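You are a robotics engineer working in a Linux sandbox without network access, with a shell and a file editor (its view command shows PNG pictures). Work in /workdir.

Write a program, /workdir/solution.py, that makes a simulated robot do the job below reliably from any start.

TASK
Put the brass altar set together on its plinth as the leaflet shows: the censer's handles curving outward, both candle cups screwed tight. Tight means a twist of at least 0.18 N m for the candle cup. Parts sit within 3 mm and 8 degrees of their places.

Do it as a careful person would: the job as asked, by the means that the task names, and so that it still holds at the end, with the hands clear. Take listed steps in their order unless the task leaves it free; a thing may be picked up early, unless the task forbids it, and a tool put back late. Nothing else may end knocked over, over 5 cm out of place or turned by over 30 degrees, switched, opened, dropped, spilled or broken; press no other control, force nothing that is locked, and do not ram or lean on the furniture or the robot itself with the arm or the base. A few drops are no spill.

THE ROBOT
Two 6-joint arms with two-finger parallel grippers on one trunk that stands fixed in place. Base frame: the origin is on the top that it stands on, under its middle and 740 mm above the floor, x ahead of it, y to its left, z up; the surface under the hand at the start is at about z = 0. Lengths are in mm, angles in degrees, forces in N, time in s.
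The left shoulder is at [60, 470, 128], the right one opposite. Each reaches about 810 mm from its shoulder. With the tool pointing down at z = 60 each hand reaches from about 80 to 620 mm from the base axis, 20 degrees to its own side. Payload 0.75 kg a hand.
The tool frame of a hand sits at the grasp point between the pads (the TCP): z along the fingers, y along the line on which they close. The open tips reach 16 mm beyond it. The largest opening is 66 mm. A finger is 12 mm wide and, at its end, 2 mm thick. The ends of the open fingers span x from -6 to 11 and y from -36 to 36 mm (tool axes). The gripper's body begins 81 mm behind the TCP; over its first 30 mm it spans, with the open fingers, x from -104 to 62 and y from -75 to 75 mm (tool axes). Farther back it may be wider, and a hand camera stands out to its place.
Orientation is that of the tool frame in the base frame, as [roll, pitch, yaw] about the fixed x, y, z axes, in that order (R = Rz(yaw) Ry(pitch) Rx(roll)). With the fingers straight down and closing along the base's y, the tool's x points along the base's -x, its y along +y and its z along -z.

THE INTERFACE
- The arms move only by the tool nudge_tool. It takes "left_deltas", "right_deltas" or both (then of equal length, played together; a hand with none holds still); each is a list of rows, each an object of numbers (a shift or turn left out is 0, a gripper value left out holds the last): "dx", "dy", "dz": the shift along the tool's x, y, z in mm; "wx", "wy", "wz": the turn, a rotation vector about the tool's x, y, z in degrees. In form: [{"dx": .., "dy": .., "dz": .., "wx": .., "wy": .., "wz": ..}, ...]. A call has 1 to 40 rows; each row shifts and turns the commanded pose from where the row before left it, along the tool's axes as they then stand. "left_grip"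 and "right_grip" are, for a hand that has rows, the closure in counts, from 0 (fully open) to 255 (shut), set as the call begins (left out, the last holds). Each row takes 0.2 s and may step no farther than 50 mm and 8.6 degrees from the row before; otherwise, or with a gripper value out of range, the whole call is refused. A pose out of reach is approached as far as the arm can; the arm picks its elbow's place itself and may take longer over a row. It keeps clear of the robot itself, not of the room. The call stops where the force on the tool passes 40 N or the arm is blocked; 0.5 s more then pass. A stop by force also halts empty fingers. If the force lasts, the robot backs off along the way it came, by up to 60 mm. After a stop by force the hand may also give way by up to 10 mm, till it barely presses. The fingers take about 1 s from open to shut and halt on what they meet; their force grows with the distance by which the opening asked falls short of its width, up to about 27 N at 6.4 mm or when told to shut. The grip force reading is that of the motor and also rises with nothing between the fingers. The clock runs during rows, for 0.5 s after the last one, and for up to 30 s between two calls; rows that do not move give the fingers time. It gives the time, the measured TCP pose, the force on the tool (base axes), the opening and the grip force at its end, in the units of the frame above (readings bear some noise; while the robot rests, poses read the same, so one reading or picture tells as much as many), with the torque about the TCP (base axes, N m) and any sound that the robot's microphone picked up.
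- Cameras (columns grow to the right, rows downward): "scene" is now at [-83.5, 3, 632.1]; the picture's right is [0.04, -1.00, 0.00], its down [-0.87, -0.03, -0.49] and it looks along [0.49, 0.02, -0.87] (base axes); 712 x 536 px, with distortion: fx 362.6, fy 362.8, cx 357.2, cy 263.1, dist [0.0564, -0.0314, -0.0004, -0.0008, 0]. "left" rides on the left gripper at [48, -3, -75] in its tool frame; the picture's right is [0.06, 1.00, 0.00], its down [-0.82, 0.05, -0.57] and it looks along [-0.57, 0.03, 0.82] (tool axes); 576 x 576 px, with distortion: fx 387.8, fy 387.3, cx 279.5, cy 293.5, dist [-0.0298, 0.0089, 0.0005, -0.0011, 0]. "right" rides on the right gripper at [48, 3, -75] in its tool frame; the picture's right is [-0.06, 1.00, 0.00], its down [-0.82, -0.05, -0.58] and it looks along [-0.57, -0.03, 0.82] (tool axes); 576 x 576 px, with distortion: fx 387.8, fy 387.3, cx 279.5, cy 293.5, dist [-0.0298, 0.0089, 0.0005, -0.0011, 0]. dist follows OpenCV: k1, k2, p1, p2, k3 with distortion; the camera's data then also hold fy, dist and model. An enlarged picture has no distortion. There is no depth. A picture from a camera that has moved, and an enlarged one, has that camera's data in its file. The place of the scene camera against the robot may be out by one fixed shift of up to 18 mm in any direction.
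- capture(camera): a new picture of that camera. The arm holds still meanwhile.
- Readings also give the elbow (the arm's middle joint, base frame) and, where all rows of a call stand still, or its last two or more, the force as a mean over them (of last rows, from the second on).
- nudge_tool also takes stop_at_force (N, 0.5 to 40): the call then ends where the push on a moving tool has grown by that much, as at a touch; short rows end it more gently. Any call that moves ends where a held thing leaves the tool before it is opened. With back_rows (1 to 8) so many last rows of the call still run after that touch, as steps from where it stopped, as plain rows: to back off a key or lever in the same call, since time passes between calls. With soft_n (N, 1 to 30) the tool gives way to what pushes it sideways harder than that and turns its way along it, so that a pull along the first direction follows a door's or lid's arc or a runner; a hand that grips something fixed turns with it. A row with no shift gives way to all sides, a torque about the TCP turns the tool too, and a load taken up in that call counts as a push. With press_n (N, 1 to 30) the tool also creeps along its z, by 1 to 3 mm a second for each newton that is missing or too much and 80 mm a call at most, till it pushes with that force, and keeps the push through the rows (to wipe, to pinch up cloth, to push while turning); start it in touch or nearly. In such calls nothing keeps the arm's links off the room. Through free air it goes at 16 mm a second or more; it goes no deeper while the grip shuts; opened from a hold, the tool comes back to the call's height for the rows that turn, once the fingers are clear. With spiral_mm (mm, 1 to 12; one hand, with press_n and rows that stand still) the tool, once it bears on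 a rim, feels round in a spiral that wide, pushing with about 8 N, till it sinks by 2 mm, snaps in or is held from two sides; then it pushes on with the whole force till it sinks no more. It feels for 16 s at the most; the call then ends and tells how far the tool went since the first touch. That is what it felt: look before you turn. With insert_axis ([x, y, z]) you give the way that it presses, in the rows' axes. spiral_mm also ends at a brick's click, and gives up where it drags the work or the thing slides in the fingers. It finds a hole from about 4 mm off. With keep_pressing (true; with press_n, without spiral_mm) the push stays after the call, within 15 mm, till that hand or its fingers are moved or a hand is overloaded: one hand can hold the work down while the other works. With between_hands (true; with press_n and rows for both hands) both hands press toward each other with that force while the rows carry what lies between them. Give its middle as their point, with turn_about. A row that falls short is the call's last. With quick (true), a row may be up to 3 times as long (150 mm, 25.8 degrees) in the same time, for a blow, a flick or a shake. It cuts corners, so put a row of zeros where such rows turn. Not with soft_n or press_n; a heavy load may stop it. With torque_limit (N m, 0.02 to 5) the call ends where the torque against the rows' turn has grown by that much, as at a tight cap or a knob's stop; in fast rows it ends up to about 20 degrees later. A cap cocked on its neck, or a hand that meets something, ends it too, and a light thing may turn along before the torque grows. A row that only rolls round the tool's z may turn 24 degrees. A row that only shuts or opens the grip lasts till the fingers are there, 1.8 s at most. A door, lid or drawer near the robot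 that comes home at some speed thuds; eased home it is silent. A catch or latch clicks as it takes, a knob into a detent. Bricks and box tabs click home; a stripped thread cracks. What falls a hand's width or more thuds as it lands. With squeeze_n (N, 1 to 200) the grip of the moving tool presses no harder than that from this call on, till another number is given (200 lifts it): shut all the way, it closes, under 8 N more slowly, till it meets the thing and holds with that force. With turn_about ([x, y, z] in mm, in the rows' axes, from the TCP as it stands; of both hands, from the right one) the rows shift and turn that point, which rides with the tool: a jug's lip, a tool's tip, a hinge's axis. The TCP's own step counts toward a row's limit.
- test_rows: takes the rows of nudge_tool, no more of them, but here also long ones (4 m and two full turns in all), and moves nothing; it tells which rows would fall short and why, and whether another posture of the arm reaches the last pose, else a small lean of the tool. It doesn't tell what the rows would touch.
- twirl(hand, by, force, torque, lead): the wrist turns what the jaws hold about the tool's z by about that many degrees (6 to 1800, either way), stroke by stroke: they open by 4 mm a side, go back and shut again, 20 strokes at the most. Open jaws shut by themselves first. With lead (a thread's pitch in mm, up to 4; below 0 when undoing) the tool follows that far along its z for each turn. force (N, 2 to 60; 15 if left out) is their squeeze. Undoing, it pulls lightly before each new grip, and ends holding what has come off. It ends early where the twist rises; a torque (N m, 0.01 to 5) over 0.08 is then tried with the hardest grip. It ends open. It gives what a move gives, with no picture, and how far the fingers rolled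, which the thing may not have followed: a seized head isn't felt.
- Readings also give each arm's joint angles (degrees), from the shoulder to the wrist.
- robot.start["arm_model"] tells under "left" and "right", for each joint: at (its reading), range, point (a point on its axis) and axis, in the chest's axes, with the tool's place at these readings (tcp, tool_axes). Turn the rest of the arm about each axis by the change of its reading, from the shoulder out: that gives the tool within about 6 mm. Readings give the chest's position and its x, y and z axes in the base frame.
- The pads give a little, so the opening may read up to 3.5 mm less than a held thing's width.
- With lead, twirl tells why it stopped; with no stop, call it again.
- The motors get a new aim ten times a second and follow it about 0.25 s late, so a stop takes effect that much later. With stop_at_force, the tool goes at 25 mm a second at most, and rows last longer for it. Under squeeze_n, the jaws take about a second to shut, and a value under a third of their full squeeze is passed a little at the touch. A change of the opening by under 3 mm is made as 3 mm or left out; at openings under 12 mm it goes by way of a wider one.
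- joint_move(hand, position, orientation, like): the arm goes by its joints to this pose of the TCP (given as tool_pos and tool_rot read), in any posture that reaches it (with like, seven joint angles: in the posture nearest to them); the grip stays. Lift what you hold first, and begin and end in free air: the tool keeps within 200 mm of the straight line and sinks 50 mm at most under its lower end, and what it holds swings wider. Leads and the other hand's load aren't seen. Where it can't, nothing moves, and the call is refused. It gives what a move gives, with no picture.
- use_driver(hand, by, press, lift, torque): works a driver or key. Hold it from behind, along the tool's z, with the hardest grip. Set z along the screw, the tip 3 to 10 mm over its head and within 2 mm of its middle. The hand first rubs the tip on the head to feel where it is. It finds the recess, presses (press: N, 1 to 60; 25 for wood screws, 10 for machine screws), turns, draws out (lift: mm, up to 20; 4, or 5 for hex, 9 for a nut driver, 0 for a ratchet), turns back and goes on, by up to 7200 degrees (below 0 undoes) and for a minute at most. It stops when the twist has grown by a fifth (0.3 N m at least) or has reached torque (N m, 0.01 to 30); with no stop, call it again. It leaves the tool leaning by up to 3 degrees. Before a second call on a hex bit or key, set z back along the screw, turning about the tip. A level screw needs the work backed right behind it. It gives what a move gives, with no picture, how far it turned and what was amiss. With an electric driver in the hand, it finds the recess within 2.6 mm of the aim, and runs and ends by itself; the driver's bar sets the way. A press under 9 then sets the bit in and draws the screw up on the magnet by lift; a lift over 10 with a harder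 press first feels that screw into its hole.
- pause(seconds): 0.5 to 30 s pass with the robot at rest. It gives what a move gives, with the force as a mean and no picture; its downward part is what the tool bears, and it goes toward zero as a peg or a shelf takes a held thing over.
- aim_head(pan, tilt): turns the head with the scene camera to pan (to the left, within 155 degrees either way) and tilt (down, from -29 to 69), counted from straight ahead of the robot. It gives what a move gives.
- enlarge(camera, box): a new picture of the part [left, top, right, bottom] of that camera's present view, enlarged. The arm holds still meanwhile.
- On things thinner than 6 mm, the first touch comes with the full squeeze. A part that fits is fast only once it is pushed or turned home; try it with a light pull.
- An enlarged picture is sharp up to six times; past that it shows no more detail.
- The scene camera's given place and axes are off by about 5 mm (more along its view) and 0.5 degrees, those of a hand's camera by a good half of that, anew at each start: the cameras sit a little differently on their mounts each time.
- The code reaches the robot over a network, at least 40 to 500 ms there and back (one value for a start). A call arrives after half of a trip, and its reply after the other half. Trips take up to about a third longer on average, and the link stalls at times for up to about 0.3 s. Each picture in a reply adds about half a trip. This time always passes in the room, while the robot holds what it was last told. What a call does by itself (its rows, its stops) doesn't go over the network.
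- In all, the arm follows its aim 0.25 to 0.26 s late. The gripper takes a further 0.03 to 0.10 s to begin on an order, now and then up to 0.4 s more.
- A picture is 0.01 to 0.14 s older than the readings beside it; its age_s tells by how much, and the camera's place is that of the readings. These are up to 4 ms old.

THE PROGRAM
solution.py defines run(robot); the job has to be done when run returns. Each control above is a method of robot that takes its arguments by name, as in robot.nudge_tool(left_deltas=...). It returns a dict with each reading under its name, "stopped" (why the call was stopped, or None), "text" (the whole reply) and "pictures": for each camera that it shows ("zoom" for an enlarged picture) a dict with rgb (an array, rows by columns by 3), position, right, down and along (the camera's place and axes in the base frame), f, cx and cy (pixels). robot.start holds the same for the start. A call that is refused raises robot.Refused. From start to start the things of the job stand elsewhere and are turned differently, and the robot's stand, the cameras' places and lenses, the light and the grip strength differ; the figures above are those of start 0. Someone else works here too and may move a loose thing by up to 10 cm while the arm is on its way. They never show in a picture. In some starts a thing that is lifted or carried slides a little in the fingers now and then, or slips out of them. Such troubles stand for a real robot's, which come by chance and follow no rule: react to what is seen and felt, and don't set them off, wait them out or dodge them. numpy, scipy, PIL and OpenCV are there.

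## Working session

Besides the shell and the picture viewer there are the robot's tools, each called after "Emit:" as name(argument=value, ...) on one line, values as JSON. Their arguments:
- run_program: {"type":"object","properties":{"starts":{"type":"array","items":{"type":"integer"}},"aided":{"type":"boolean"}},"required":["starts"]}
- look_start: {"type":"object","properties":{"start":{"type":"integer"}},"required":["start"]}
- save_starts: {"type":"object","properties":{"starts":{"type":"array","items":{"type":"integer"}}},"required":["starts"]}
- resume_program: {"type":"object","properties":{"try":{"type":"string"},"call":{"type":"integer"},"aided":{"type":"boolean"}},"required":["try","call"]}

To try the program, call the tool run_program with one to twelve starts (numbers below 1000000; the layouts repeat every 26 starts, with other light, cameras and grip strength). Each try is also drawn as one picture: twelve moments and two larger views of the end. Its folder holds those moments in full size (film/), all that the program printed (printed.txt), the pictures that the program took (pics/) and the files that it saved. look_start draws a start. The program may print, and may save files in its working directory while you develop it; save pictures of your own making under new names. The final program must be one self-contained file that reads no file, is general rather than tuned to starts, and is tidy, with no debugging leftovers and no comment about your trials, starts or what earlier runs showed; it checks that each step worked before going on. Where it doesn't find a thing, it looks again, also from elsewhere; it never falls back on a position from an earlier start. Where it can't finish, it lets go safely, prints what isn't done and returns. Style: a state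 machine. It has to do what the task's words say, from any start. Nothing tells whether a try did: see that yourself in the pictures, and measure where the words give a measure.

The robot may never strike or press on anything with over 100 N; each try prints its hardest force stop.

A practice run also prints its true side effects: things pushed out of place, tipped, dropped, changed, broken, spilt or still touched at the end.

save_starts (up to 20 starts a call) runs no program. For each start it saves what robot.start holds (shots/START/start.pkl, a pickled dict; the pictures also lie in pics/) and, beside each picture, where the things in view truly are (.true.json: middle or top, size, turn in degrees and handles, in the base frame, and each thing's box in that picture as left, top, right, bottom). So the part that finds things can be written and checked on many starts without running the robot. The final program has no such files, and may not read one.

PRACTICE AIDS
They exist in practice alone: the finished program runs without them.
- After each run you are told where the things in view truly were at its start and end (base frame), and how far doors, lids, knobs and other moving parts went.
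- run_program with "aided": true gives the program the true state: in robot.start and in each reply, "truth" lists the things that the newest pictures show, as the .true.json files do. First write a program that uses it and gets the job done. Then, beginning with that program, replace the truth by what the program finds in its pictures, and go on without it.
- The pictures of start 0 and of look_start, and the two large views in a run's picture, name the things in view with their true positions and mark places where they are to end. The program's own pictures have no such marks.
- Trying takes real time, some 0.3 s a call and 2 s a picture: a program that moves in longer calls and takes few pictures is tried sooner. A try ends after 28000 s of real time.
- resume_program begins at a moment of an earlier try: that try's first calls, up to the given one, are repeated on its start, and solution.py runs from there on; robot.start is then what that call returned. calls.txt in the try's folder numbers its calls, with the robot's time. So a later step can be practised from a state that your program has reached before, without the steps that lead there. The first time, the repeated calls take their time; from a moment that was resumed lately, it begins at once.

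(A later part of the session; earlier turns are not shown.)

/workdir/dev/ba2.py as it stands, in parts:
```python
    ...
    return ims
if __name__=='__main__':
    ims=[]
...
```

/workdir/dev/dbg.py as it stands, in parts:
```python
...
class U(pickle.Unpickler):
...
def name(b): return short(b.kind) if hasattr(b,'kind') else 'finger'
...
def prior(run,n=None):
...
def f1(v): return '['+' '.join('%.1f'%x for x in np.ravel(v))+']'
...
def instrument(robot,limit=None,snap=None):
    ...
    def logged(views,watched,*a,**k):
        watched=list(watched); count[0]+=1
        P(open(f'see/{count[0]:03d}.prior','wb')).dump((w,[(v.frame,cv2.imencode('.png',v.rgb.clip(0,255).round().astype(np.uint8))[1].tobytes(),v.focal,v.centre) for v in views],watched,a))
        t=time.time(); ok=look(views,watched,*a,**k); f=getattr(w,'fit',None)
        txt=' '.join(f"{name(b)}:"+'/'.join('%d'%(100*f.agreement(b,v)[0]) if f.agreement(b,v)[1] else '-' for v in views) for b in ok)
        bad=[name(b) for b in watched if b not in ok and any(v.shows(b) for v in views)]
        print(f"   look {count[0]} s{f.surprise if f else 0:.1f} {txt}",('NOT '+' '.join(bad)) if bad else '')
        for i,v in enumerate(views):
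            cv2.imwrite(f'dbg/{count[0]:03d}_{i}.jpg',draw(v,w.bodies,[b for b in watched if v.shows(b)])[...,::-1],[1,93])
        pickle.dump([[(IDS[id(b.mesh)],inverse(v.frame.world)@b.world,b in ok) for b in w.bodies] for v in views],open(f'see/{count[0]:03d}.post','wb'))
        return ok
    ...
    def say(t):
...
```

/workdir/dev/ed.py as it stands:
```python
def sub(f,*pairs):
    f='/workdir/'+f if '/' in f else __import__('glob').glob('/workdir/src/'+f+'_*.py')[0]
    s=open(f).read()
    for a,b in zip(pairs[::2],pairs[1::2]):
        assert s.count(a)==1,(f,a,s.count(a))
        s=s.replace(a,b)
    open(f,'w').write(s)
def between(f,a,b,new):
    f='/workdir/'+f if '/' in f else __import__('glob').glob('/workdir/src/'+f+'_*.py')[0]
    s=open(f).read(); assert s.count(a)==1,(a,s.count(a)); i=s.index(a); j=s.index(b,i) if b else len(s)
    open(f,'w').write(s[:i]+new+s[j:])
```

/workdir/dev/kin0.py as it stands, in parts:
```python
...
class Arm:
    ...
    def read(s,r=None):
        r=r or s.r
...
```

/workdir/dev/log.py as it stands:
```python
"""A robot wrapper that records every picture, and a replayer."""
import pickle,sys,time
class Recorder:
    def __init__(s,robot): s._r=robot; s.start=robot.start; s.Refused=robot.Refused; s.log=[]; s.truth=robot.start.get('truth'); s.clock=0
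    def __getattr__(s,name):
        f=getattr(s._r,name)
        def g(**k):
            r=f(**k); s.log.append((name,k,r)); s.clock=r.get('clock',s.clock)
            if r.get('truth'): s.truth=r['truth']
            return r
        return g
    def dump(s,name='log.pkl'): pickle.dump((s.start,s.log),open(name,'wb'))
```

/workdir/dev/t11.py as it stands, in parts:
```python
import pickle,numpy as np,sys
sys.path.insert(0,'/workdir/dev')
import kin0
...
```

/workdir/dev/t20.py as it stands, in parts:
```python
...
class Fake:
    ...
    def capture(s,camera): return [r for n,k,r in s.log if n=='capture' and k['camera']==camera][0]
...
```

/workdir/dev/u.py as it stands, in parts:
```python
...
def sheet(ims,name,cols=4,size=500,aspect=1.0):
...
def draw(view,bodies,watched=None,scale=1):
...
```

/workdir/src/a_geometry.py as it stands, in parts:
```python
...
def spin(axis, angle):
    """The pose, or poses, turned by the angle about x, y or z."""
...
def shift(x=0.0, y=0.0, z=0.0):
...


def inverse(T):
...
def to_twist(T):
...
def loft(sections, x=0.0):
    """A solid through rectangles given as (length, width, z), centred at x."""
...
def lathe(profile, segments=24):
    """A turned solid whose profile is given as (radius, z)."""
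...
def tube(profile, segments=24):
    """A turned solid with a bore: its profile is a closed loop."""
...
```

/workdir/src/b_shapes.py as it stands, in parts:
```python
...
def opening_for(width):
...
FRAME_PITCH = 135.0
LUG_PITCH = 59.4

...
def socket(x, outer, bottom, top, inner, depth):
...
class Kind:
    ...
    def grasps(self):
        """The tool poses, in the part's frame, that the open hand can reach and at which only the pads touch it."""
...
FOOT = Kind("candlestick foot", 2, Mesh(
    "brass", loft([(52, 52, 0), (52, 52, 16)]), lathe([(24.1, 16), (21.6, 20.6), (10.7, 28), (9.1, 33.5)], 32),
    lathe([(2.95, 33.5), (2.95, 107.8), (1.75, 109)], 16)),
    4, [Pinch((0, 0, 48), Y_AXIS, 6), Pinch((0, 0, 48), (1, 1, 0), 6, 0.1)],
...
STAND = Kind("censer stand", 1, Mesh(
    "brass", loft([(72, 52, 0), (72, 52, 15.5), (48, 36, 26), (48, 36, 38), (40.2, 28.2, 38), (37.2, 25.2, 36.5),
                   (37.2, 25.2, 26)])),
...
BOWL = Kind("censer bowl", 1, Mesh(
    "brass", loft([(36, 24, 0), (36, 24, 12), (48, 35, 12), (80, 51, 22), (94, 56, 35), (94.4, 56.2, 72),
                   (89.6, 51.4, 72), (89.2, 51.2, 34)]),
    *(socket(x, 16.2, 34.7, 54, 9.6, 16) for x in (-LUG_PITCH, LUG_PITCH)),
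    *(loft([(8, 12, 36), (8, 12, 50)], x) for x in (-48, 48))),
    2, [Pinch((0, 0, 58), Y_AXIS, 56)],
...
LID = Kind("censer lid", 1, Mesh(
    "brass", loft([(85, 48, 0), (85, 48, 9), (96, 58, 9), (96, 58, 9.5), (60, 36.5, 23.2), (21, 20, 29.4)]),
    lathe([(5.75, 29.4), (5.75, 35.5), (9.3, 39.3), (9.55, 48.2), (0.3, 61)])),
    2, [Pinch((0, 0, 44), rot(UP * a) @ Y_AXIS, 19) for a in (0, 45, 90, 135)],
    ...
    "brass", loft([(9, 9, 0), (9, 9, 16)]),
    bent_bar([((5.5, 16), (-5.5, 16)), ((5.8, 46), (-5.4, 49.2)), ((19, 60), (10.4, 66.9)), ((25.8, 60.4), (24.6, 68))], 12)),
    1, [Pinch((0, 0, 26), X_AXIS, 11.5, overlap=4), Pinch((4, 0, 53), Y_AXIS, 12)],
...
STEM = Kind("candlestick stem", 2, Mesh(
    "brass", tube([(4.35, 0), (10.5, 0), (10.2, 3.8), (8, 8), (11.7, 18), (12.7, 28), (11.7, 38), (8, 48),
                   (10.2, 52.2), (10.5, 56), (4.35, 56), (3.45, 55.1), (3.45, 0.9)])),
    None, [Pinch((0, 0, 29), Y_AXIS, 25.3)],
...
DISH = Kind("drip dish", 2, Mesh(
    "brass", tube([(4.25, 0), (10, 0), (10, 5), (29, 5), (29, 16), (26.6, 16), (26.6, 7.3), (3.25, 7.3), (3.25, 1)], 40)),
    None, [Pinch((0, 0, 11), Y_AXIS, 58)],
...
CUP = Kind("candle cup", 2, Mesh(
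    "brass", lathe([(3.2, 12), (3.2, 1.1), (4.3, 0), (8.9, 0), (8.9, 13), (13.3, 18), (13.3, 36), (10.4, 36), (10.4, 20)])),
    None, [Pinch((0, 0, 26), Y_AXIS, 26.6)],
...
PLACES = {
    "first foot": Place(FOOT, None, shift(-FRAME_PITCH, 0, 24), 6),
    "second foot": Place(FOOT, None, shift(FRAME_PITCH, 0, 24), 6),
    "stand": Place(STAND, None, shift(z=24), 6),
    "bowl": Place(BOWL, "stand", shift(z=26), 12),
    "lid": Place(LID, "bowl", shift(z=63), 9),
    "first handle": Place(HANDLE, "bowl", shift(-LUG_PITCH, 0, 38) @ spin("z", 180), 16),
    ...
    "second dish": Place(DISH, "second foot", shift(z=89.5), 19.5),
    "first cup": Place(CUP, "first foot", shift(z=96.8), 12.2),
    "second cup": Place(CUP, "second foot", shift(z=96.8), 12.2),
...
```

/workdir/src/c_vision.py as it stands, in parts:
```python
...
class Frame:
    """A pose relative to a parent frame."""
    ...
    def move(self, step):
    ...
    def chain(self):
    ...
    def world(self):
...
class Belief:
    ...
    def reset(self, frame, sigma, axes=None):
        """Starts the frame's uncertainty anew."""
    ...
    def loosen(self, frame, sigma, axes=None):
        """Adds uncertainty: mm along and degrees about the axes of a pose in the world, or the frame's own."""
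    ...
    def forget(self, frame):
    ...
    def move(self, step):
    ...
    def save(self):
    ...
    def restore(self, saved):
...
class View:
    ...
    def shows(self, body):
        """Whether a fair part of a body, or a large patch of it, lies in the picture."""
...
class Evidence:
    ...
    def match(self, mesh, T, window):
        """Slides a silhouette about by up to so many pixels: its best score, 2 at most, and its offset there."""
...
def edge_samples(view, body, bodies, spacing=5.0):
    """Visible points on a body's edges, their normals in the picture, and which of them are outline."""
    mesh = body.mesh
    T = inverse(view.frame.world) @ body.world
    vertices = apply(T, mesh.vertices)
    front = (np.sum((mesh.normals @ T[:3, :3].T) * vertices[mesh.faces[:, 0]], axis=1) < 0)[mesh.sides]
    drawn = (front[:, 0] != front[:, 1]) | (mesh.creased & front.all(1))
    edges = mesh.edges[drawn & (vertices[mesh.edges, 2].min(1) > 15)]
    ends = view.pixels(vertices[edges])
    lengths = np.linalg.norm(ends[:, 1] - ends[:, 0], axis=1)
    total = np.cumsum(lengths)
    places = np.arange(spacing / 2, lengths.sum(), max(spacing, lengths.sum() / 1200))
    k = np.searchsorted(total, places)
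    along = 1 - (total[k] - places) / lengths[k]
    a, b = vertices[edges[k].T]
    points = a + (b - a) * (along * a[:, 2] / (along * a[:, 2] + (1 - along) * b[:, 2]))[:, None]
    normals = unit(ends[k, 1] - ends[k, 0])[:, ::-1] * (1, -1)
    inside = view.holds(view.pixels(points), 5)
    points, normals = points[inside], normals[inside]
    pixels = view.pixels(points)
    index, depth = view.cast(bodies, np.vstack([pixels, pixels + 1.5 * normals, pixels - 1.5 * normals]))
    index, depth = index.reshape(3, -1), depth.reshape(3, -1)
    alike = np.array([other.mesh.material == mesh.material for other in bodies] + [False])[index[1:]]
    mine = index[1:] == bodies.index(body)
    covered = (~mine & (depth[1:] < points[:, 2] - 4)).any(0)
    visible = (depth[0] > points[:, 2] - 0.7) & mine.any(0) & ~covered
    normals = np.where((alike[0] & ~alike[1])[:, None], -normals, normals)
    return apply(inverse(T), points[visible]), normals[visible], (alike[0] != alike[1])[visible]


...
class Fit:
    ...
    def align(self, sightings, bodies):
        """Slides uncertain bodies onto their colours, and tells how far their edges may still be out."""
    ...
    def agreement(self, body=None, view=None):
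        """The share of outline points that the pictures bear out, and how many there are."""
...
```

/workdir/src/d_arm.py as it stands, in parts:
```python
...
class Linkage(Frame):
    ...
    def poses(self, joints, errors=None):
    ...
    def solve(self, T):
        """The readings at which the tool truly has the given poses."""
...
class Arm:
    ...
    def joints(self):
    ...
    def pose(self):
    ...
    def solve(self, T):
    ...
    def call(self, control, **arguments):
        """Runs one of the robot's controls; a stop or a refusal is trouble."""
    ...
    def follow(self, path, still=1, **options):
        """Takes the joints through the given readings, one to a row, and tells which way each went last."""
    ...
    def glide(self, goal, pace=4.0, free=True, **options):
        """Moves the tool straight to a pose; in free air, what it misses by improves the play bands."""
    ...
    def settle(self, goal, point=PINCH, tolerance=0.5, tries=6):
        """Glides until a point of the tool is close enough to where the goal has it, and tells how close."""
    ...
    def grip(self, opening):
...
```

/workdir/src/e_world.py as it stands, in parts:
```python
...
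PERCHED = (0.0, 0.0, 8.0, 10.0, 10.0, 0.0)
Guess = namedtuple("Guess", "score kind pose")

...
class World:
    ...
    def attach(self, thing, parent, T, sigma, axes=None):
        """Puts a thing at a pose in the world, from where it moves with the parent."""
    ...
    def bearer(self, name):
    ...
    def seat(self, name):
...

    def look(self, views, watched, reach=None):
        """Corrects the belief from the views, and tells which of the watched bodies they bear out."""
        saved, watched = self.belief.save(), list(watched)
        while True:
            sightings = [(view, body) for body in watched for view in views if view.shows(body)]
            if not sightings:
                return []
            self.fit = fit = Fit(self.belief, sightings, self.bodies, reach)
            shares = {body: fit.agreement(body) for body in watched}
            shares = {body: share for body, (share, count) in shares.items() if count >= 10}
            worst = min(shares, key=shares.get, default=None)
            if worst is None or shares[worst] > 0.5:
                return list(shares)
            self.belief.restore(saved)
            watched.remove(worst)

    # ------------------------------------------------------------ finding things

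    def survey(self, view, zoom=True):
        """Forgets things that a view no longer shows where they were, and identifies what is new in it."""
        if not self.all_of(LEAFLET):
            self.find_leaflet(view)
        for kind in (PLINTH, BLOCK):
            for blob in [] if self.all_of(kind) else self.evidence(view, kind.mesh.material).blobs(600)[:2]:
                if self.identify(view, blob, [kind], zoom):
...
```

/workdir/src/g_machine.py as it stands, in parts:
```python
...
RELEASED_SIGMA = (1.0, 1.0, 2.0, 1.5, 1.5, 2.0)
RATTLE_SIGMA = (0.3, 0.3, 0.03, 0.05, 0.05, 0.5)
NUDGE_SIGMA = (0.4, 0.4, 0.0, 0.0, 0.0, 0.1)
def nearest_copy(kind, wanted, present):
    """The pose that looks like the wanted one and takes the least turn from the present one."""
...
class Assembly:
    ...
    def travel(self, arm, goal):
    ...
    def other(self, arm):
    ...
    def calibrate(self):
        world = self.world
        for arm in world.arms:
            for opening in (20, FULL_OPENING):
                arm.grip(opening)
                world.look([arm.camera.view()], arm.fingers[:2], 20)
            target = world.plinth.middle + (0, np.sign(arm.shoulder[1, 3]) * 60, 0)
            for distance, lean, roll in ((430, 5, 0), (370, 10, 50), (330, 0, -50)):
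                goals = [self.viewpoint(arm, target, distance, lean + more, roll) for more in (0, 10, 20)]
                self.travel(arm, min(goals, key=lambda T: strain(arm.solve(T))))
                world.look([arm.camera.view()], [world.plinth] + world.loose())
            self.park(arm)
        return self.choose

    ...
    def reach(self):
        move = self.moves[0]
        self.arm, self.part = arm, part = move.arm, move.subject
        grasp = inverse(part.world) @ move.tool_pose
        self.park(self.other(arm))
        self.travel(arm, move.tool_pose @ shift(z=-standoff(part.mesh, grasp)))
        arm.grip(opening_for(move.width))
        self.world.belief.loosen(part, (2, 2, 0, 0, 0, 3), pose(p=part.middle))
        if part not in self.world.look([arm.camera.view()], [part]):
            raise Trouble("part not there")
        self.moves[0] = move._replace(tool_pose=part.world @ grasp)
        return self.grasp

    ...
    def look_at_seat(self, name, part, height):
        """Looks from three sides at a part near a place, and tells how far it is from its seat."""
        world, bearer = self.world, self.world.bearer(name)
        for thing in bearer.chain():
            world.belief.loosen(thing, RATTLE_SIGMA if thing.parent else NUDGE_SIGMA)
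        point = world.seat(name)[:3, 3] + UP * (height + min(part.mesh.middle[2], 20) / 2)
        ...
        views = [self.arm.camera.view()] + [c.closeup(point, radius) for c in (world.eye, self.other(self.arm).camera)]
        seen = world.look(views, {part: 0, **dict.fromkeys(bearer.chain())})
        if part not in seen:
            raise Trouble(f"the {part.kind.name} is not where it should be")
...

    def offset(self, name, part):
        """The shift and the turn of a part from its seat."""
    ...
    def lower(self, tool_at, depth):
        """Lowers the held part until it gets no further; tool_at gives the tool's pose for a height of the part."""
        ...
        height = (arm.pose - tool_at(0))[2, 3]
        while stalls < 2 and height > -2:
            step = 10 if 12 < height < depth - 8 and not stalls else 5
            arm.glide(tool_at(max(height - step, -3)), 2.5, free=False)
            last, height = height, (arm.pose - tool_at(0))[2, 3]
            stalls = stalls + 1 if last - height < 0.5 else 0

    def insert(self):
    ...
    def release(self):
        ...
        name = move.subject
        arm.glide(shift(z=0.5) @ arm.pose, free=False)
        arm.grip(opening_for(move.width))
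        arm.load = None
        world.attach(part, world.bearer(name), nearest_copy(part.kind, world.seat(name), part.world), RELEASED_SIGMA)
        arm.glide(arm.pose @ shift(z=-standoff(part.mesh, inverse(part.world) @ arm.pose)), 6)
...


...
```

View /tmp/x.png

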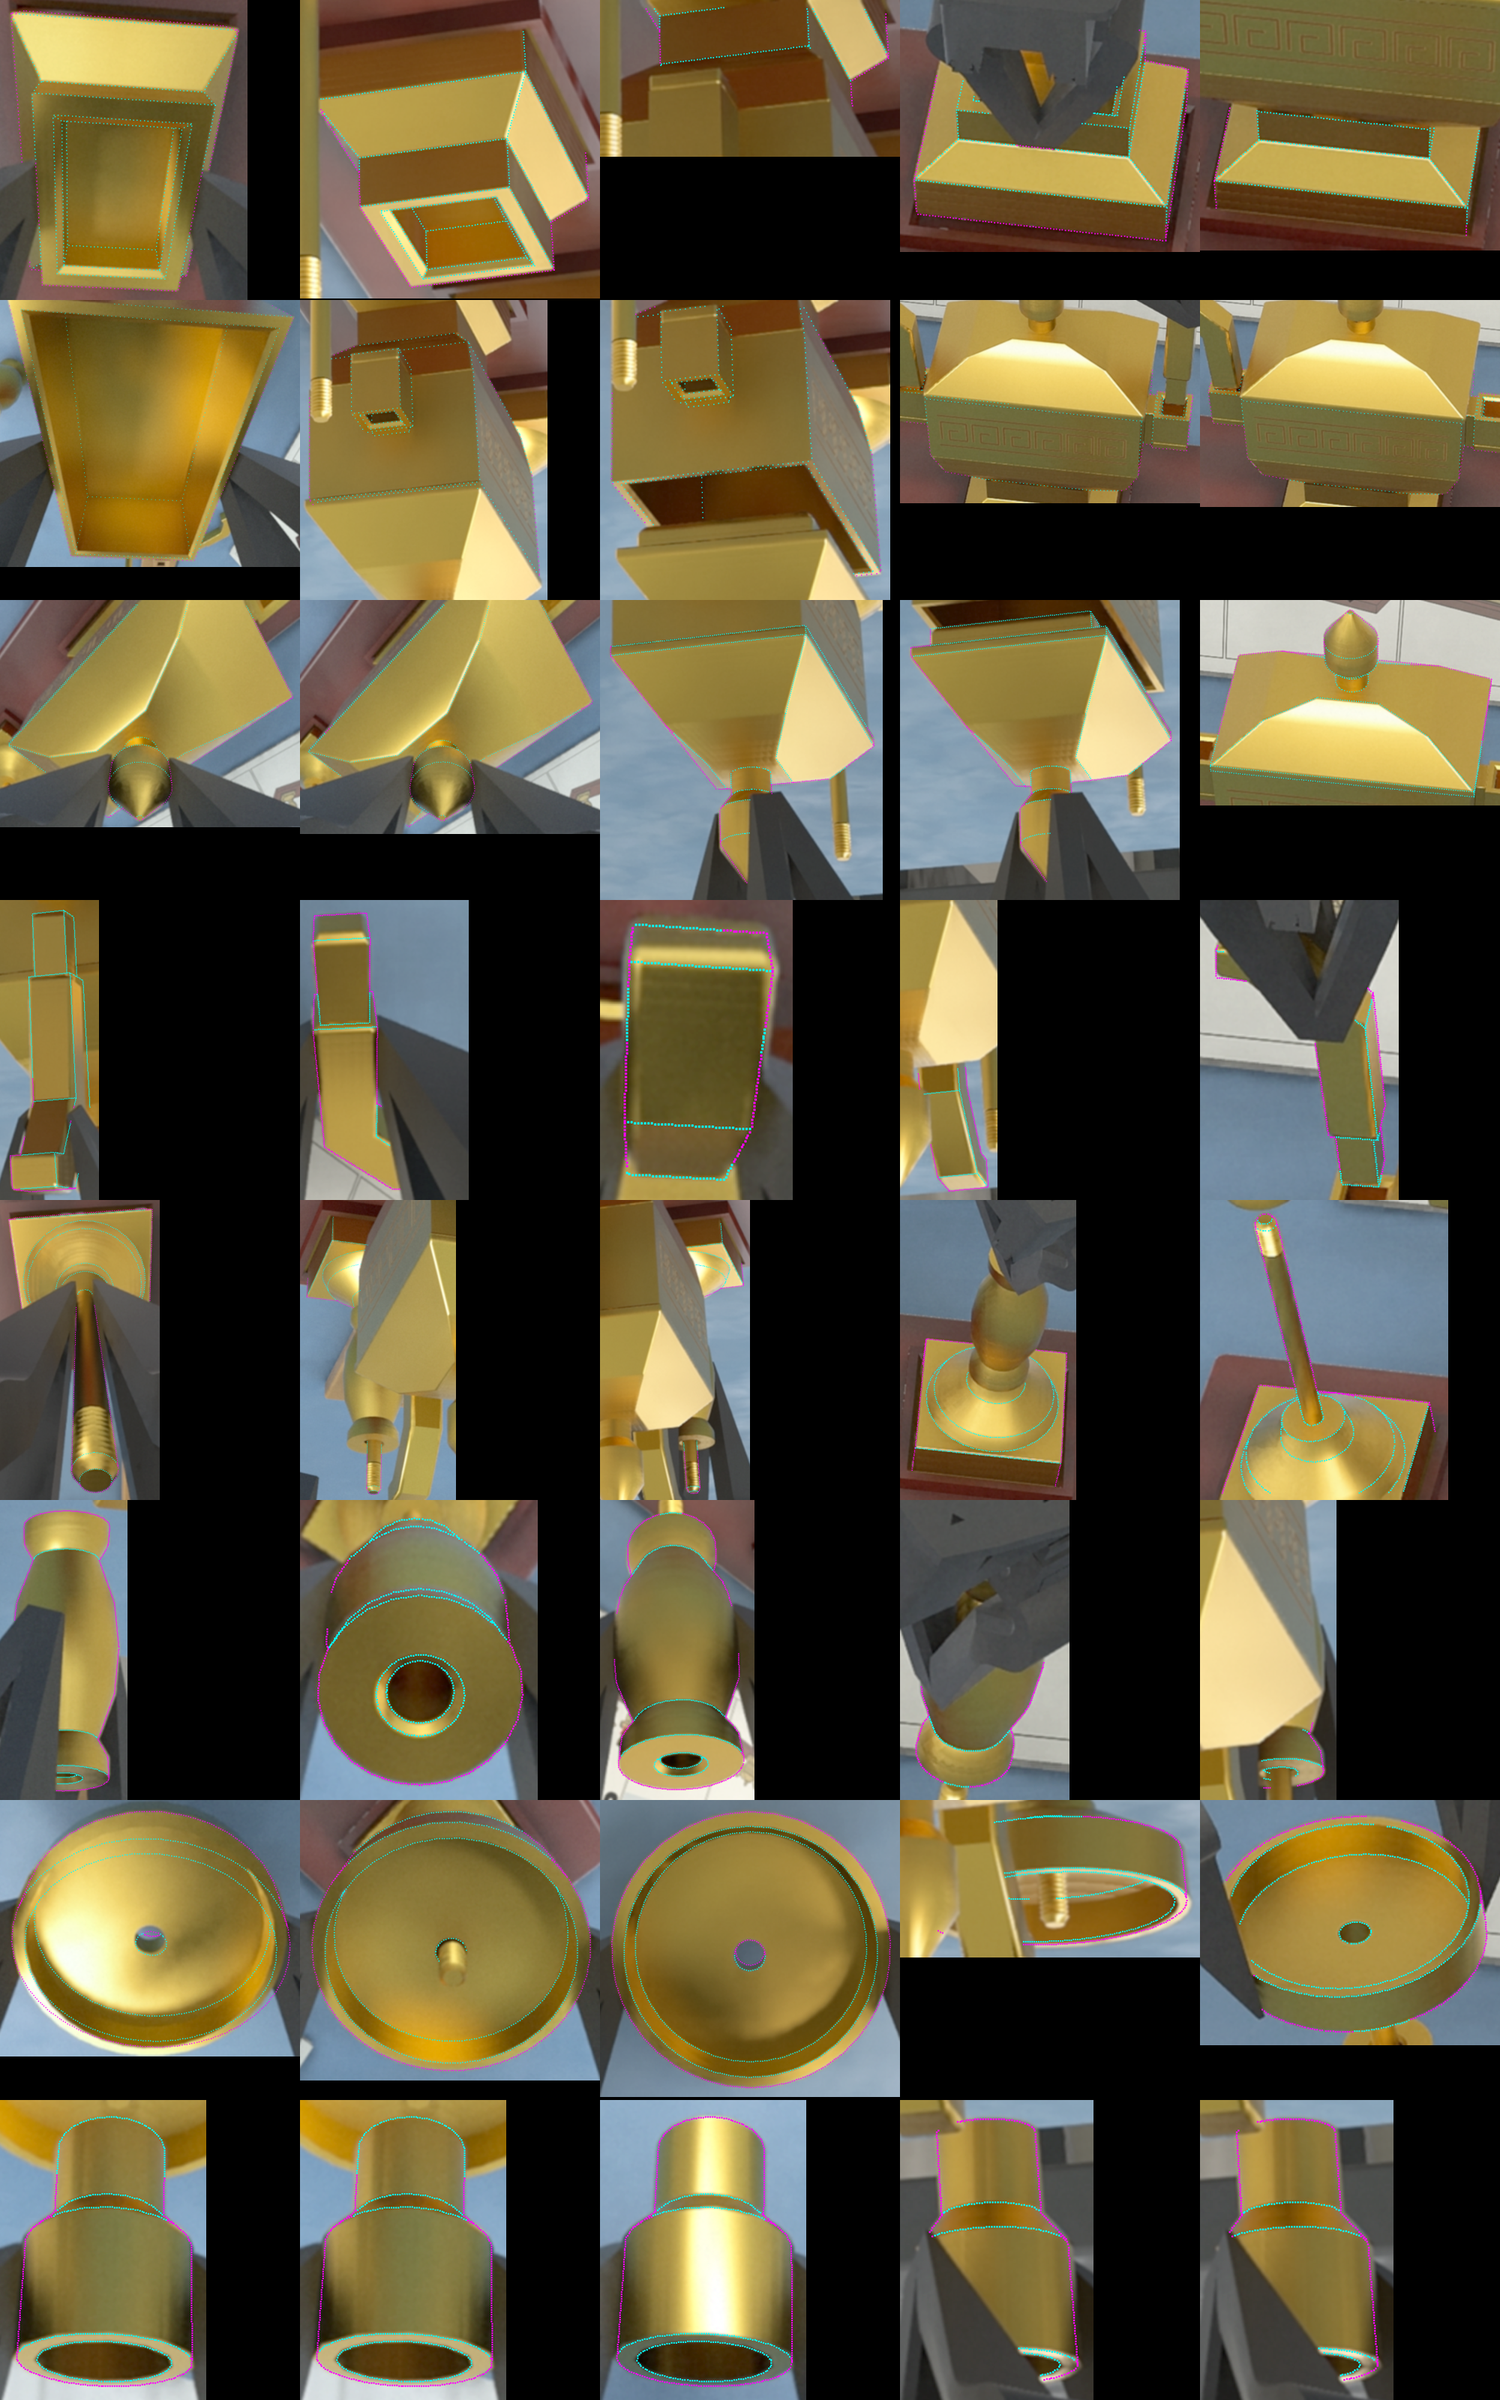

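```bash
cd /workdir; python - <<'E'
import sys; sys.path.insert(0,'dev')
from ed import *
sub('b','LUG_PITCH = 59.4','LUG_PITCH = 59.25',
'''lathe([(24.1, 16), (21.6, 20.6), (10.7, 28), (9.1, 33.5)], 32),
    lathe([(2.95, 33.5), (2.95, 107.8), (1.75, 109)], 16)),''','''lathe([(24, 16), (21.6, 21), (10.6, 26.8), (9, 33.5)], 32),
    lathe([(2.9, 33.5), (2.9, 107.5), (1.9, 109)], 16)),''',
'(72, 52, 15.5), (48, 36, 26), (48, 36, 38)','(72, 52, 15.7), (48.2, 36.3, 26), (48.2, 36.3, 38)',
'''(48, 35, 12), (80, 51, 22), (94, 56, 35), (94.4, 56.2, 72),
                   (89.6, 51.4, 72), (89.2, 51.2, 34)]),
    *(socket(x, 16.2, 34.7, 54, 9.6, 16) for x in (-LUG_PITCH, LUG_PITCH)),
    *(loft([(8, 12, 36), (8, 12, 50)], x) for x in (-48, 48))),''','''(48, 36, 12), (83, 51.6, 23.5), (94.3, 56.2, 36.3), (94.3, 56.2, 72),
                   (90.2, 52.1, 72), (90.2, 52.1, 36)]),
    *(socket(x, 16.1, 34.4, 54, 9.7, 16) for x in (-LUG_PITCH, LUG_PITCH)),
    *(loft([(5, 12, 34.4), (5, 12, 53.5)], x) for x in (-49.3, 49.3))),''',
'''loft([(85, 48, 0), (85, 48, 9), (96, 58, 9), (96, 58, 9.5), (60, 36.5, 23.2), (21, 20, 29.4)]),
    lathe([(5.75, 29.4), (5.75, 35.5), (9.3, 39.3), (9.55, 48.2), (0.3, 61)])),''','''loft([(88, 49, 0), (88, 49, 6), (96, 57.8, 6), (96, 57.8, 8.9), (59, 35.6, 23.2), (22, 20.4, 29.1)]),
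    lathe([(5.9, 29.1), (5.9, 35.2), (9.4, 39.1), (9.6, 48), (0.9, 60.4)])),''',
'''((5.5, 16), (-5.5, 16)), ((5.8, 46), (-5.4, 49.2)), ((19, 60), (10.4, 66.9)), ((25.8, 60.4), (24.6, 68))], 12)),''',
'''((5.7, 16), (-5.7, 16)), ((5.9, 46), (-5.7, 49)), ((18.8, 60.1), (10.5, 67)), ((26.1, 60.5), (25.2, 67.9))], 11.6)),''',
'''tube([(4.35, 0), (10.5, 0), (10.2, 3.8), (8, 8), (11.7, 18), (12.7, 28), (11.7, 38), (8, 48),
                   (10.2, 52.2), (10.5, 56), (4.35, 56), (3.45, 55.1), (3.45, 0.9)])),''','''tube([(4.55, 0), (10.6, 0), (10.25, 4.2), (8, 8), (11.8, 18), (12.8, 28), (11.8, 38), (8, 48),
                   (10.25, 51.8), (10.6, 56), (4.55, 56), (3.5, 55), (3.5, 1)])),''',
'''(4.25, 0), (10, 0), (10, 5), (29, 5), (29, 16), (26.6, 16), (26.6, 7.3), (3.25, 7.3), (3.25, 1)], 40)),''','''(4.5, 0), (9, 0), (9, 5.9), (29, 5.9), (29, 16), (26.4, 16), (26.4, 7.4), (3.5, 7.9), (3.5, 1)], 40)),''',
'(8.9, 0), (8.9, 13), (13.3, 18), (13.3, 36), (10.4, 36), (10.4, 20)','(8.8, 0), (8.8, 13), (13.15, 18), (13.15, 36), (10.15, 36), (10.15, 20)',
'shift(z=63), 9)','shift(z=66), 6)')
s=open('src/b_shapes.py').read().replace('shift(z=96.8), 12.2','shift(z=97.5), 11.5'); open('src/b_shapes.py','w').write(s)
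sub('c','''    alike = np.array([other.mesh.material == mesh.material for other in bodies] + [False])[index[1:]]
''','''    alike = np.array([other.mesh.material in (mesh.material, "black") for other in bodies] + [False])[index[1:]]
''')
between('e','    def look(self','    # ------------------------------------------------------------ finding','''    def look(self, views, watched, reach=None):
        """Corrects the belief from the views, and tells which of the watched bodies they bear out."""
        for view in views:
            view.frame = Frame(np.eye(4), view.frame)
            self.belief.reset(view.frame, PICTURE_SIGMA)
        saved, shares = self.belief.save(), {}
        sightings = [(view, body) for body in watched for view in views if view.shows(body)]
        while sightings:
            self.fit = fit = Fit(self.belief, sightings, self.bodies, reach)
            shares = {body: fit.agreement(body) for _, body in sightings}
            shares = {body: share for body, (share, count) in shares.items() if count >= 10}
            worst = min(shares, key=shares.get, default=None)
            if worst is None or shares[worst] > 0.5:
                break
            self.belief.restore(saved)
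            sightings, shares = [(view, body) for view, body in sightings if body is not worst], {}
        for view in views:
            self.belief.forget(view.frame)
        return list(shares)

''')
sub('e','Guess = namedtuple','PICTURE_SIGMA = (0.1, 0.1, 0.1, 0.04, 0.04, 0.04)\nGuess = namedtuple')
sub('g','''        seen = world.look(views, {part: 0, **dict.fromkeys(bearer.chain())})
''','''        seen = world.look(views, dict.fromkeys([part, world.plinth, *world.seated.values()]))
''')
E
cat > dev/rl.py <<'E'
"""Replays single looks: rl.py RUN n n ... (sheet of the last ones in /tmp/x.png)"""
from dbg import *
def replay(run,n,extra=True,draws=None):
    w,views,watched,a=prior(run,n)
    if extra and len(views)>1: watched=list(dict.fromkeys(watched+list(w.seated.values())))
    t=time.time(); ok=w.look(views,watched,*a); f=w.fit; part=watched[0]
    txt=' '.join(f"{name(b)}:"+'/'.join('%d'%(100*f.agreement(b,v)[0]) if f.agreement(b,v)[1] else '-' for v in views) for b in ok)
    bad=[name(b) for b in watched if b not in ok and any(v.shows(b) for v in views)]
    offs=[to_twist(inverse(nearest_copy(part.kind,w.seat(k),part.world))@part.world) for k,p in PLACES.items() if p.kind is getattr(part,'kind',0) and (p.bearer is None or p.bearer in w.seated)]
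    print(n,'%.1fs s%.1f'%(time.time()-t,f.surprise),f1(min(offs,key=lambda o:np.hypot(*o[:2]))) if offs else '',txt,'NOT' if bad else '',*bad)
    if draws is not None: draws+=[draw(v,w.bodies,[b for b in watched if v.shows(b)]) for v in views]
    return w,views,watched
if __name__=='__main__':
    ims=[]
    for n in sys.argv[2:]: replay(sys.argv[1],int(n),draws=ims)
    sheet(ims[-6:],'/tmp/x.png',3,600,.96)
E
cd dev; python rl.py 014 15 36 47 49 56 58 59 61 63 64 65 70 73 74 75 87 88 62
```

```text
15 0.5s s3.9 [0.3 -0.4 0.8 0.1 -0.1 -0.1] foot:81/86/68 plinth:57/93/77 
36 0.9s s4.7 [-2.0 -1.4 17.1 -0.2 -0.0 -0.5] lid:91/93/80 bowl:28/88/89 stand:100/80/42 plinth:82/80/48 foot:-/65/77 foot:68/94/- 
47 0.9s s7.0 [4.1 0.2 31.3 -1.1 -3.8 1.0] handle:54/84/89 bowl:86/91/92 stand:50/87/- plinth:94/85/55 foot:75/92/86 foot:58/-/- lid:72/91/93 
49 2.1s s11.3 [-1.5 -2.1 -1.6 -0.1 -0.8 -1.3] handle:80/96/100 plinth:93/89/59 foot:-/89/85 foot:100/-/- lid:71/45/56 NOT bowl stand
56 1.3s s6.9 [6.8 -3.2 27.5 -1.8 -7.0 5.6] handle:80/90/87 bowl:0/94/90 stand:-/94/48 plinth:94/93/50 foot:77/-/87 foot:82/86/- lid:95/90/94 handle:-/100/74 
58 1.1s s11.2 [-0.3 0.9 -0.7 0.5 -0.8 1.7] handle:97/96/- bowl:0/88/49 stand:-/89/56 plinth:80/97/42 foot:80/-/64 foot:84/90/96 lid:0/86/54 handle:-/86/75 
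59 1.3s s8.6 [-0.5 -0.1 0.2 -0.1 3.2 0.8] handle:95/96/100 bowl:80/92/88 stand:-/88/60 plinth:93/96/38 foot:88/-/77 foot:57/86/97 lid:82/91/91 handle:94/100/100 
61 0.1s s3.1 [-94.9 116.9 -35.1 -0.4 0.7 0.0] stem:92 
63 0.6s s7.4 [-0.8 -0.2 80.5 -0.2 0.4 0.0] stem:87/100/81 foot:74/88/- plinth:91/83/- bowl:76/97/100 lid:-/100/93 handle:76/100/97 NOT stand handle
64 1.0s s8.4 [-0.4 0.0 -0.4 -0.2 0.3 -0.0] stem:100/100/100 foot:95/86/68 plinth:93/90/67 stand:-/82/51 bowl:-/94/86 lid:-/94/95 handle:-/100/- NOT handle
65 0.8s s7.7 [0.4 0.5 -0.3 0.2 -0.1 0.0] stem:85/88/97 foot:72/90/76 plinth:97/90/59 stand:-/81/54 bowl:-/100/88 lid:-/94/97 handle:62/97/80 NOT handle
70 0.9s s5.5 [-0.1 0.2 -0.1 0.1 0.0 0.0] stem:93/0/87 foot:61/95/66 plinth:55/100/81 stand:42/76/- bowl:-/84/0 lid:-/90/95 handle:-/97/84 NOT foot handle
73 0.1s s3.3 [-347.0 57.3 -90.1 7.7 -10.3 -0.0] dish:72 
74 0.9s s8.1 [-2.7 -1.1 29.0 -2.0 10.1 0.0] dish:77/55/40 foot:94/92/- plinth:91/85/- bowl:-/100/100 lid:-/100/85 handle:-/100/75 stem:-/86/100 NOT handle
75 0.8s s13.5 [-1.5 -1.1 23.1 -3.9 1.0 0.0] dish:87/95/90 foot:66/91/- plinth:100/78/- bowl:-/95/100 lid:-/100/91 handle:-/97/89 stem:-/87/100 NOT handle
87 0.7s s6.1 [1.1 -1.5 20.9 0.4 -0.3 0.0] cup:95/-/97 foot:-/92/- plinth:-/87/- bowl:-/100/57 lid:-/100/87 handle:-/100/94 stem:-/94/82 dish:95/95/80 NOT handle
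88 0.7s s7.2 [0.7 0.4 16.7 0.6 -0.3 0.0] cup:93/-/100 foot:-/95/- plinth:-/80/- bowl:-/100/100 lid:-/100/93 handle:-/100/100 stem:-/89/85 dish:94/95/92 NOT handle
62 0.7s s7.0 [-2.6 -0.1 85.8 1.1 1.3 -0.0] stem:93/100/69 foot:56/89/- plinth:92/88/- bowl:77/93/100 lid:-/100/94 handle:86/97/92 NOT stand
```

```bash
cd /workdir; python - <<'E'
import sys; sys.path.insert(0,'dev')
from ed import *
sub('g','''        world, bearer = self.world, self.world.bearer(name)
        for thing in bearer.chain():
''','''        world = self.world
        for thing in [world.plinth, *world.seated.values()]:
''','RATTLE_SIGMA = (0.3, 0.3, 0.03, 0.05, 0.05, 0.5)','RATTLE_SIGMA = (0.25, 0.25, 0.1, 0.2, 0.2, 0.4)',
'''        while stalls < 2 and height > -2:
            step = 10 if 12 < height < depth - 8 and not stalls else 5
            arm.glide(tool_at(max(height - step, -3)), 2.5, free=False)
''','''        while stalls < 2 and height > 0.8:
            step = 10 if 12 < height < depth - 8 and not stalls else 4
            arm.glide(tool_at(max(height - step, -0.5 - stalls)), 2.5, free=False)
''','''        arm.glide(shift(z=0.5) @ arm.pose, free=False)
        arm.grip(opening_for(move.width))
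        arm.load = None
        world.attach(part, world.bearer''','''        arm.grip(opening_for(move.width))
        arm.load = None
        world.attach(part, world.bearer''')
E
cat > solution.py <<'E'
import sys; sys.path.insert(0,'/workdir/dev')
import dbg
from dbg import *
def hook(A):
    w=A.world; arm=A.arm; cup=A.part; name=A.moves[0].subject
    A.align(); A.lower(partial(A.tool_over,name),11.5); A.look_at_seat(name,cup,8)
    arm.grip(40); arm.load=None; w.attach(cup,w.bearer(name),cup.world,RELEASED_SIGMA)
    arm.glide(arm.pose@shift(z=-45),6); A.look_at_seat(name,cup,8); A.say('choose')
    g=CUP.grasps.poses[CUP.grasps.poses[:,2,2].argmin()]
    T=w.seat(name)@shift(z=A.offset(name,cup)[2])@CUP.copies@g; T=T[np.abs(arm.solve(T)[:,5]).argmin()]
    print(f1(arm.solve(T)))
    A.travel(arm,T@shift(z=-40)); A.look_at_seat(name,cup,8); arm.glide(T); arm.settle(T); A.say('release')
    for k in range(5):
        try: arm.call('twirl',hand='left',by=720,force=15,torque=0.25,lead=1.0)
        except Trouble as t: print(t)
        print(arm.reply['text'].replace('\n',' | ')[:900])
        w.belief.loosen(cup,(1,1,3,2,2,0)); A.look_at_seat(name,cup,5)
        if 'twist' in arm.reply['text']: break
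    raise SystemExit
def run(robot): dbg.run(robot,snap='014*/snap/0526_align.pkl',hook=hook)
E
cd dev; python lint.py
```

```text
undefined set()
no attr set()
unused ['about', 'doubt'] []
long 
```

Emit:
resume_program(try="014_start0", call=526)

```text
start 0: the program ran to its end; ended at 1327 s after 48 calls; force stops 0; side effects: none; picture: runs/015_start0/film.png
truly, at the start (base frame, mm): altar plinth middle [420.0, 100.0, 15.0], turned -90.0 degrees; censer stand middle [151.0, 304.0, 19.0], turned 72.0 degrees; censer bowl middle [212.0, 77.0, 36.0], turned 46.0 degrees; censer lid middle [416.0, 400.0, 31.0], turned -174.0 degrees; censer handle middle [522.0, -101.0, 6.0], turned 143.0 degrees; candlestick foot middle [538.0, 372.0, 55.0], turned -16.0 degrees; candlestick stem middle [325.0, 80.0, 28.0], turned 75.0 degrees; drip dish middle [69.0, 273.0, 8.0], turned -179.0 degrees; censer handle middle [112.0, -69.0, 6.0], turned 169.0 degrees; candlestick foot middle [265.0, -203.0, 55.0], turned 44.0 degrees; candlestick stem middle [273.0, -77.0, 28.0], turned 18.0 degrees; drip dish middle [257.0, -318.0, 8.0], turned -73.0 degrees; candle cup middle [340.0, 326.0, 13.0], turned -150.0 degrees; candle cup middle [389.0, -239.0, 13.0], turned -123.0 degrees; handle block middle [465.0, -180.0, 12.0], turned -90.0 degrees; altar set leaflet middle [659.0, 61.0, 133.0], turned -90.0 degrees
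truly, at the end (base frame, mm): altar plinth middle [420.0, 100.0, 15.0], turned -90.0 degrees; censer stand middle [420.0, 100.0, 43.0], turned 90.0 degrees; censer bowl middle [420.0, 100.0, 86.0], turned -90.0 degrees; censer lid middle [421.0, 99.0, 146.0], turned 90.0 degrees; censer handle middle [420.0, 29.0, 122.0], turned -90.0 degrees; candlestick foot middle [420.0, 235.0, 79.0], turned -89.0 degrees; candlestick stem middle [420.0, 234.0, 86.0], turned -126.0 degrees; drip dish middle [420.0, 234.0, 122.0], turned 1.0 degrees; censer handle middle [421.0, 170.0, 122.0], turned 90.0 degrees; candlestick foot middle [420.0, -35.0, 79.0], turned 0.0 degrees; candlestick stem middle [420.0, -35.0, 86.0], turned 23.0 degrees; drip dish middle [420.0, -35.0, 122.0], turned 77.0 degrees; candle cup middle [420.0, 235.0, 140.0], turned -159.0 degrees; candle cup middle [389.0, -239.0, 13.0], turned -123.0 degrees; altar set leaflet middle [659.0, 61.0, 133.0], turned -90.0 degrees; handle block middle [465.0, -180.0, 12.0], turned -90.0 degrees
d pan, tilt: [8.1, 58.0] | fingers rolled: 431.0 | strokes: 8
   look 7 s4.0 cup:100/100/100 plinth:75/76/- foot:97/85/- stand:86/-/- bowl:81/95/100 lid:-/100/96 handle:76/97/81 stem:-/90/100 dish:81/94/97 NOT handle
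      offset [0.9 -0.6 0.3 -0.2 -0.9 -0.0]
clock: 1218.0 | left_tool_pos: [419.6, 228.0, 157.9] | left_tool_rot: [179.7, -2.4, -4.6] | left_force: [3.9, -2.4, 0.2] | left_mean force: [3.63, -2.05, -0.13] | left_torque: [-0.03, -0.03, 0.03] | left_opening: 65.4 | left_grasp_force: 0.0 | left_joint angles: [34.4, 13.8, 0.0, 85.3, -1.0, 78.6, -150.1] | left_elbow: [167.1, 396.9, 404.7] | right_tool_pos: [290.7, -470.7, 278.8] | right_tool_rot: [179.0, 11.5, -106.0] | right_force: [0.1, 0.0, -0.2] | right_mean force: [-0.11, 0.07, 0.04] | right_torque: [0.03, 0.01, -0.03] | right_opening: 65.7 | right_grasp_force: 0.1 | right_joint angles: [-10.1, -24.4, 0.0, 105.0, 11.7, 99.0, -82.4] | right_elbow: [-8.1, -457.8, 426.1] | chest position: [-0.2, -0.0, 128.0] | chest axes: [[1.0, 0.0, 0.0], [0.0, 1.0, 0.0], [0.0, 0.0, 1.0]] | head pan, tilt: [8.1, 58.0] | fingers rolled: 233.0 | strokes: 4
   look 8 s3.7 cup:100/96/85 plinth:75/76/- foot:97/87/0 stand:80/-/- bowl:72/95/100 lid:-/100/95 handle:81/95/80 stem:-/86/100 dish:86/95/97 NOT handle
      offset [0.8 -0.5 -0.3 -0.1 -0.9 -0.0]
the left arm was stopped: the twist at the wrist rose to the torque asked for
clock: 1324.8 | left_tool_pos: [422.9, 227.7, 151.7] | left_tool_rot: [177.1, 0.4, 85.5] | left_force: [1.5, -1.5, 1.4] | left_mean force: [1.69, -0.91, 1.11] | left_torque: [0.13, 0.18, -0.03] | left_opening: 66.0 | left_grasp_force: 0.2 | left_joint angles: [34.2, 14.2, 0.0, 85.9, -1.1, 77.1, -60.1] | left_elbow: [169.1, 396.0, 404.0] | right_tool_pos: [290.7, -470.7, 278.8] | right_tool_rot: [179.0, 11.5, -106.0] | right_force: [-0.6, 0.0, 0.4] | right_mean force: [0.04, -0.04, -0.11] | right_torque: [0.01, 0.01, 0.0] | right_opening: 65.7 | right_grasp_force: 0.1 | right_joint angles: [-10.1, -24.4, 0.0, 105.0, 11.7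, 99.0, -82.4] | right_elbow: [-8.1, -457.8, 426.1] | chest position: [-0.2, -0.0, 128.0] | chest axes: [[1.0, 0.0, 0.0], [0.0, 1.0, 0.0], [0.0, 0.0, 1.0]] | head pan, tilt: [8.1, 58.0] | fingers rolled: 307.0 | strokes: 5 | stopped: the twist at the wrist rose to the torq
   look 9 s6.6 cup:100/100/87 plinth:98/77/- foot:95/87/0 stand:58/-/- bowl:96/95/100 lid:81/100/94 handle:-/96/100 stem:-/85/100 dish:86/94/97 NOT foot handle stem
      offset [-0.4 -1.2 -1.2 -0.8 0.7 -0.0]
```

```bash
cd /workdir; python - <<'E'
import re
for l in open('runs/015_start0/printed.txt'):
    if l.startswith('clock'): print(' | '.join(p for p in l.strip().split(' | ') if not re.match('right|chest|head|left_(elbow|mean|grasp)',p)))
    else: print(l.rstrip()[:100])
E
tail -12 runs/015_start0/calls.txt | cut -c1-200; ls runs/015_start0
```

```text
   look 1 s6.3 cup:96/-/100 plinth:-/82/- foot:-/94/- bowl:-/97/100 lid:-/100/97 handle:-/95/92 stem
      offset [0.8 -1.4 20.8 0.6 -0.4 0.0]
   look 2 s4.6 cup:97/-/100 plinth:-/80/- foot:-/92/- bowl:-/100/100 lid:-/100/97 handle:-/100/100 s
      offset [0.7 0.9 17.3 0.0 -0.1 -0.0]
      push [0.3 -0.4 -4.0] miss [-0.1 -0.1 -0.3] F [0.3 -1.3 5.1]
      push [0.0 0.1 -4.0] miss [-0.6 0.1 -1.3] F [-4.3 4.5 0.4]
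      push [0.6 -0.1 -4.0] miss [-0.1 0.3 1.4] F [1.2 -3.9 7.2]
      push [0.1 -0.3 -3.5] miss [0.1 0.3 3.4] F [-1.8 -2.4 9.1]
      push [-0.1 -0.3 -4.0] miss [0.4 0.2 3.8] F [1.7 -6.5 13.7]
   look 3 s3.6 cup:84/-/90 plinth:-/77/- foot:-/89/- bowl:-/97/100 lid:-/100/96 handle:-/97/100 stem
      offset [0.4 -0.4 2.9 0.1 -0.5 -0.0]
   look 4 s3.7 cup:100/-/81 plinth:100/75/- foot:-/89/- bowl:-/97/100 lid:-/100/97 handle:-/85/100 s
      offset [0.3 -0.4 2.9 0.1 -0.4 0.0]
[553 983s 52r] choose
[-33.9 13.6 84.7 0.3 78.7 -6.4]
   look 5 s8.8 cup:100/100/96 plinth:82/80/- foot:80/91/- stand:72/-/- bowl:53/97/100 lid:-/100/93 h
      offset [0.7 -0.5 2.6 0.1 -0.5 -0.0]
[558 1000s 63r] release
clock: 1072.8 | left_tool_pos: [420.8, 231.7, 160.7] | left_tool_rot: [179.3, -1.9, -5.0] | left_force: [0.3, -0.1, -1.6] | left_torque: [-0.25, -0.18, 0.01] | left_opening: 65.5 | left_joint angles: [33.6, 13.7, 0.0, 85.0, -0.3, 79.3, -151.4] | fingers rolled: 521.0 | strokes: 8
   look 6 s6.3 cup:100/100/86 plinth:78/76/- foot:97/83/0 stand:86/-/- bowl:83/95/94 lid:-/100/96 ha
      offset [0.9 -0.6 1.4 -0.0 -0.8 -0.0]
clock: 1144.7 | left_tool_pos: [419.8, 229.9, 161.2] | left_tool_rot: [179.3, -2.1, -3.1] | left_force: [6.7, -4.5, 3.0] | left_torque: [0.15, 0.21, 0.01] | left_opening: 40.2 | left_joint angles: [33.9, 13.6, 0.0, 85.0, -0.5, 79.3, -149.2] | fingers rolled: 431.0 | strokes: 8
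   look 7 s4.0 cup:100/100/100 plinth:75/76/- foot:97/85/- stand:86/-/- bowl:81/95/100 lid:-/100/96 
      offset [0.9 -0.6 0.3 -0.2 -0.9 -0.0]
clock: 1218.0 | left_tool_pos: [419.6, 228.0, 157.9] | left_tool_rot: [179.7, -2.4, -4.6] | left_force: [3.9, -2.4, 0.2] | left_torque: [-0.03, -0.03, 0.03] | left_opening: 65.4 | left_joint angles: [34.4, 13.8, 0.0, 85.3, -1.0, 78.6, -150.1] | fingers rolled: 233.0 | strokes: 4
   look 8 s3.7 cup:100/96/85 plinth:75/76/- foot:97/87/0 stand:80/-/- bowl:72/95/100 lid:-/100/95 ha
      offset [0.8 -0.5 -0.3 -0.1 -0.9 -0.0]
the left arm was stopped: the twist at the wrist rose to the torque asked for
clock: 1324.8 | left_tool_pos: [422.9, 227.7, 151.7] | left_tool_rot: [177.1, 0.4, 85.5] | left_force: [1.5, -1.5, 1.4] | left_torque: [0.13, 0.18, -0.03] | left_opening: 66.0 | left_joint angles: [34.2, 14.2, 0.0, 85.9, -1.1, 77.1, -60.1] | fingers rolled: 307.0 | strokes: 5 | stopped: the twist at the wrist rose to the torq
   look 9 s6.6 cup:100/100/87 plinth:98/77/- foot:95/87/0 stand:58/-/- bowl:96/95/100 lid:81/100/94 
      offset [-0.4 -1.2 -1.2 -0.8 0.7 -0.0]
563 1144.7 s twirl
564 1145.1 s capture
565 1145.6 s enlarge
566 1146.1 s enlarge
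567 1218.0 s twirl
568 1218.4 s capture
569 1218.9 s enlarge
570 1219.4 s enlarge
571 1324.8 s twirl
572 1325.1 s capture
573 1325.7 s enlarge
574 1326.2 s enlarge
calls.txt
dbg
film
film.png
log.pkl
pics
printed.txt
see
snap
solution.py
```

```bash
cd /workdir; cat > solution.py <<'E'
import sys; sys.path.insert(0,'/workdir/dev')
import dbg
from dbg import *
def hook(A):
    w=A.world; arm=A.arm; cup=A.part; name=A.moves[0].subject; r=A.robot
    S=w.seat(name); T0=arm.pose.copy(); g=inverse(S)@T0; a0=[0]
    def at(a,dz=0): return S@spin('z',-a)@shift(z=dz)@g
    def turn(a,dz=0,**k):
        n=int(abs(a-a0[0])/7)+1
        arm.follow(arm.solve(np.array([at(x,dz) for x in np.linspace(a0[0],a,n+1)[1:]])),**k); a0[0]=a
    def rep(pic=True):
        y=''
        if pic:
            r.capture(camera='left'); c=[t for t in r.truth if t['name']=='candle cup' and t['centre'][2]>100]; p=[t for t in r.truth if t['name']=='altar plinth']
            y=[(t['yaw'],t['centre'][2]) for t in c+p]
        tq=np.array(arm.reply['left_torque'])
        print(a0[0],'j6 %.1f'%arm.joints[5],'tz %.2f'%(tq@arm.pose[:3,2]),'F',f1(arm.reply['left_force']),'op',arm.opening,y,arm.reply.get('sound',''),[k for k in arm.reply if 'sound' in k or 'hear' in k] or '')
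    print(f1(arm.joints)); turn(-130)
    for k in range(4):
        arm.grip(0); rep(); turn(140,-1-k*.7); rep(); arm.grip(42); turn(-130,-k*.7)
    A.say('release')
    arm.grip(0); rep(); high=0
    for k in range(2):
        for a in range(-115,150,15):
            turn(a,-3); rep(); high+=abs(np.array(arm.reply['left_torque'])@arm.pose[:3,2])>.2
            if high>5: break
        arm.grip(42); rep()
        if high>5: break
        turn(-130,-2.5); arm.grip(0)
    raise SystemExit
def run(robot): dbg.run(robot,snap='015*/snap/0558_release.pkl',hook=hook,quiet=60)
E
```

```text
(no output)
```

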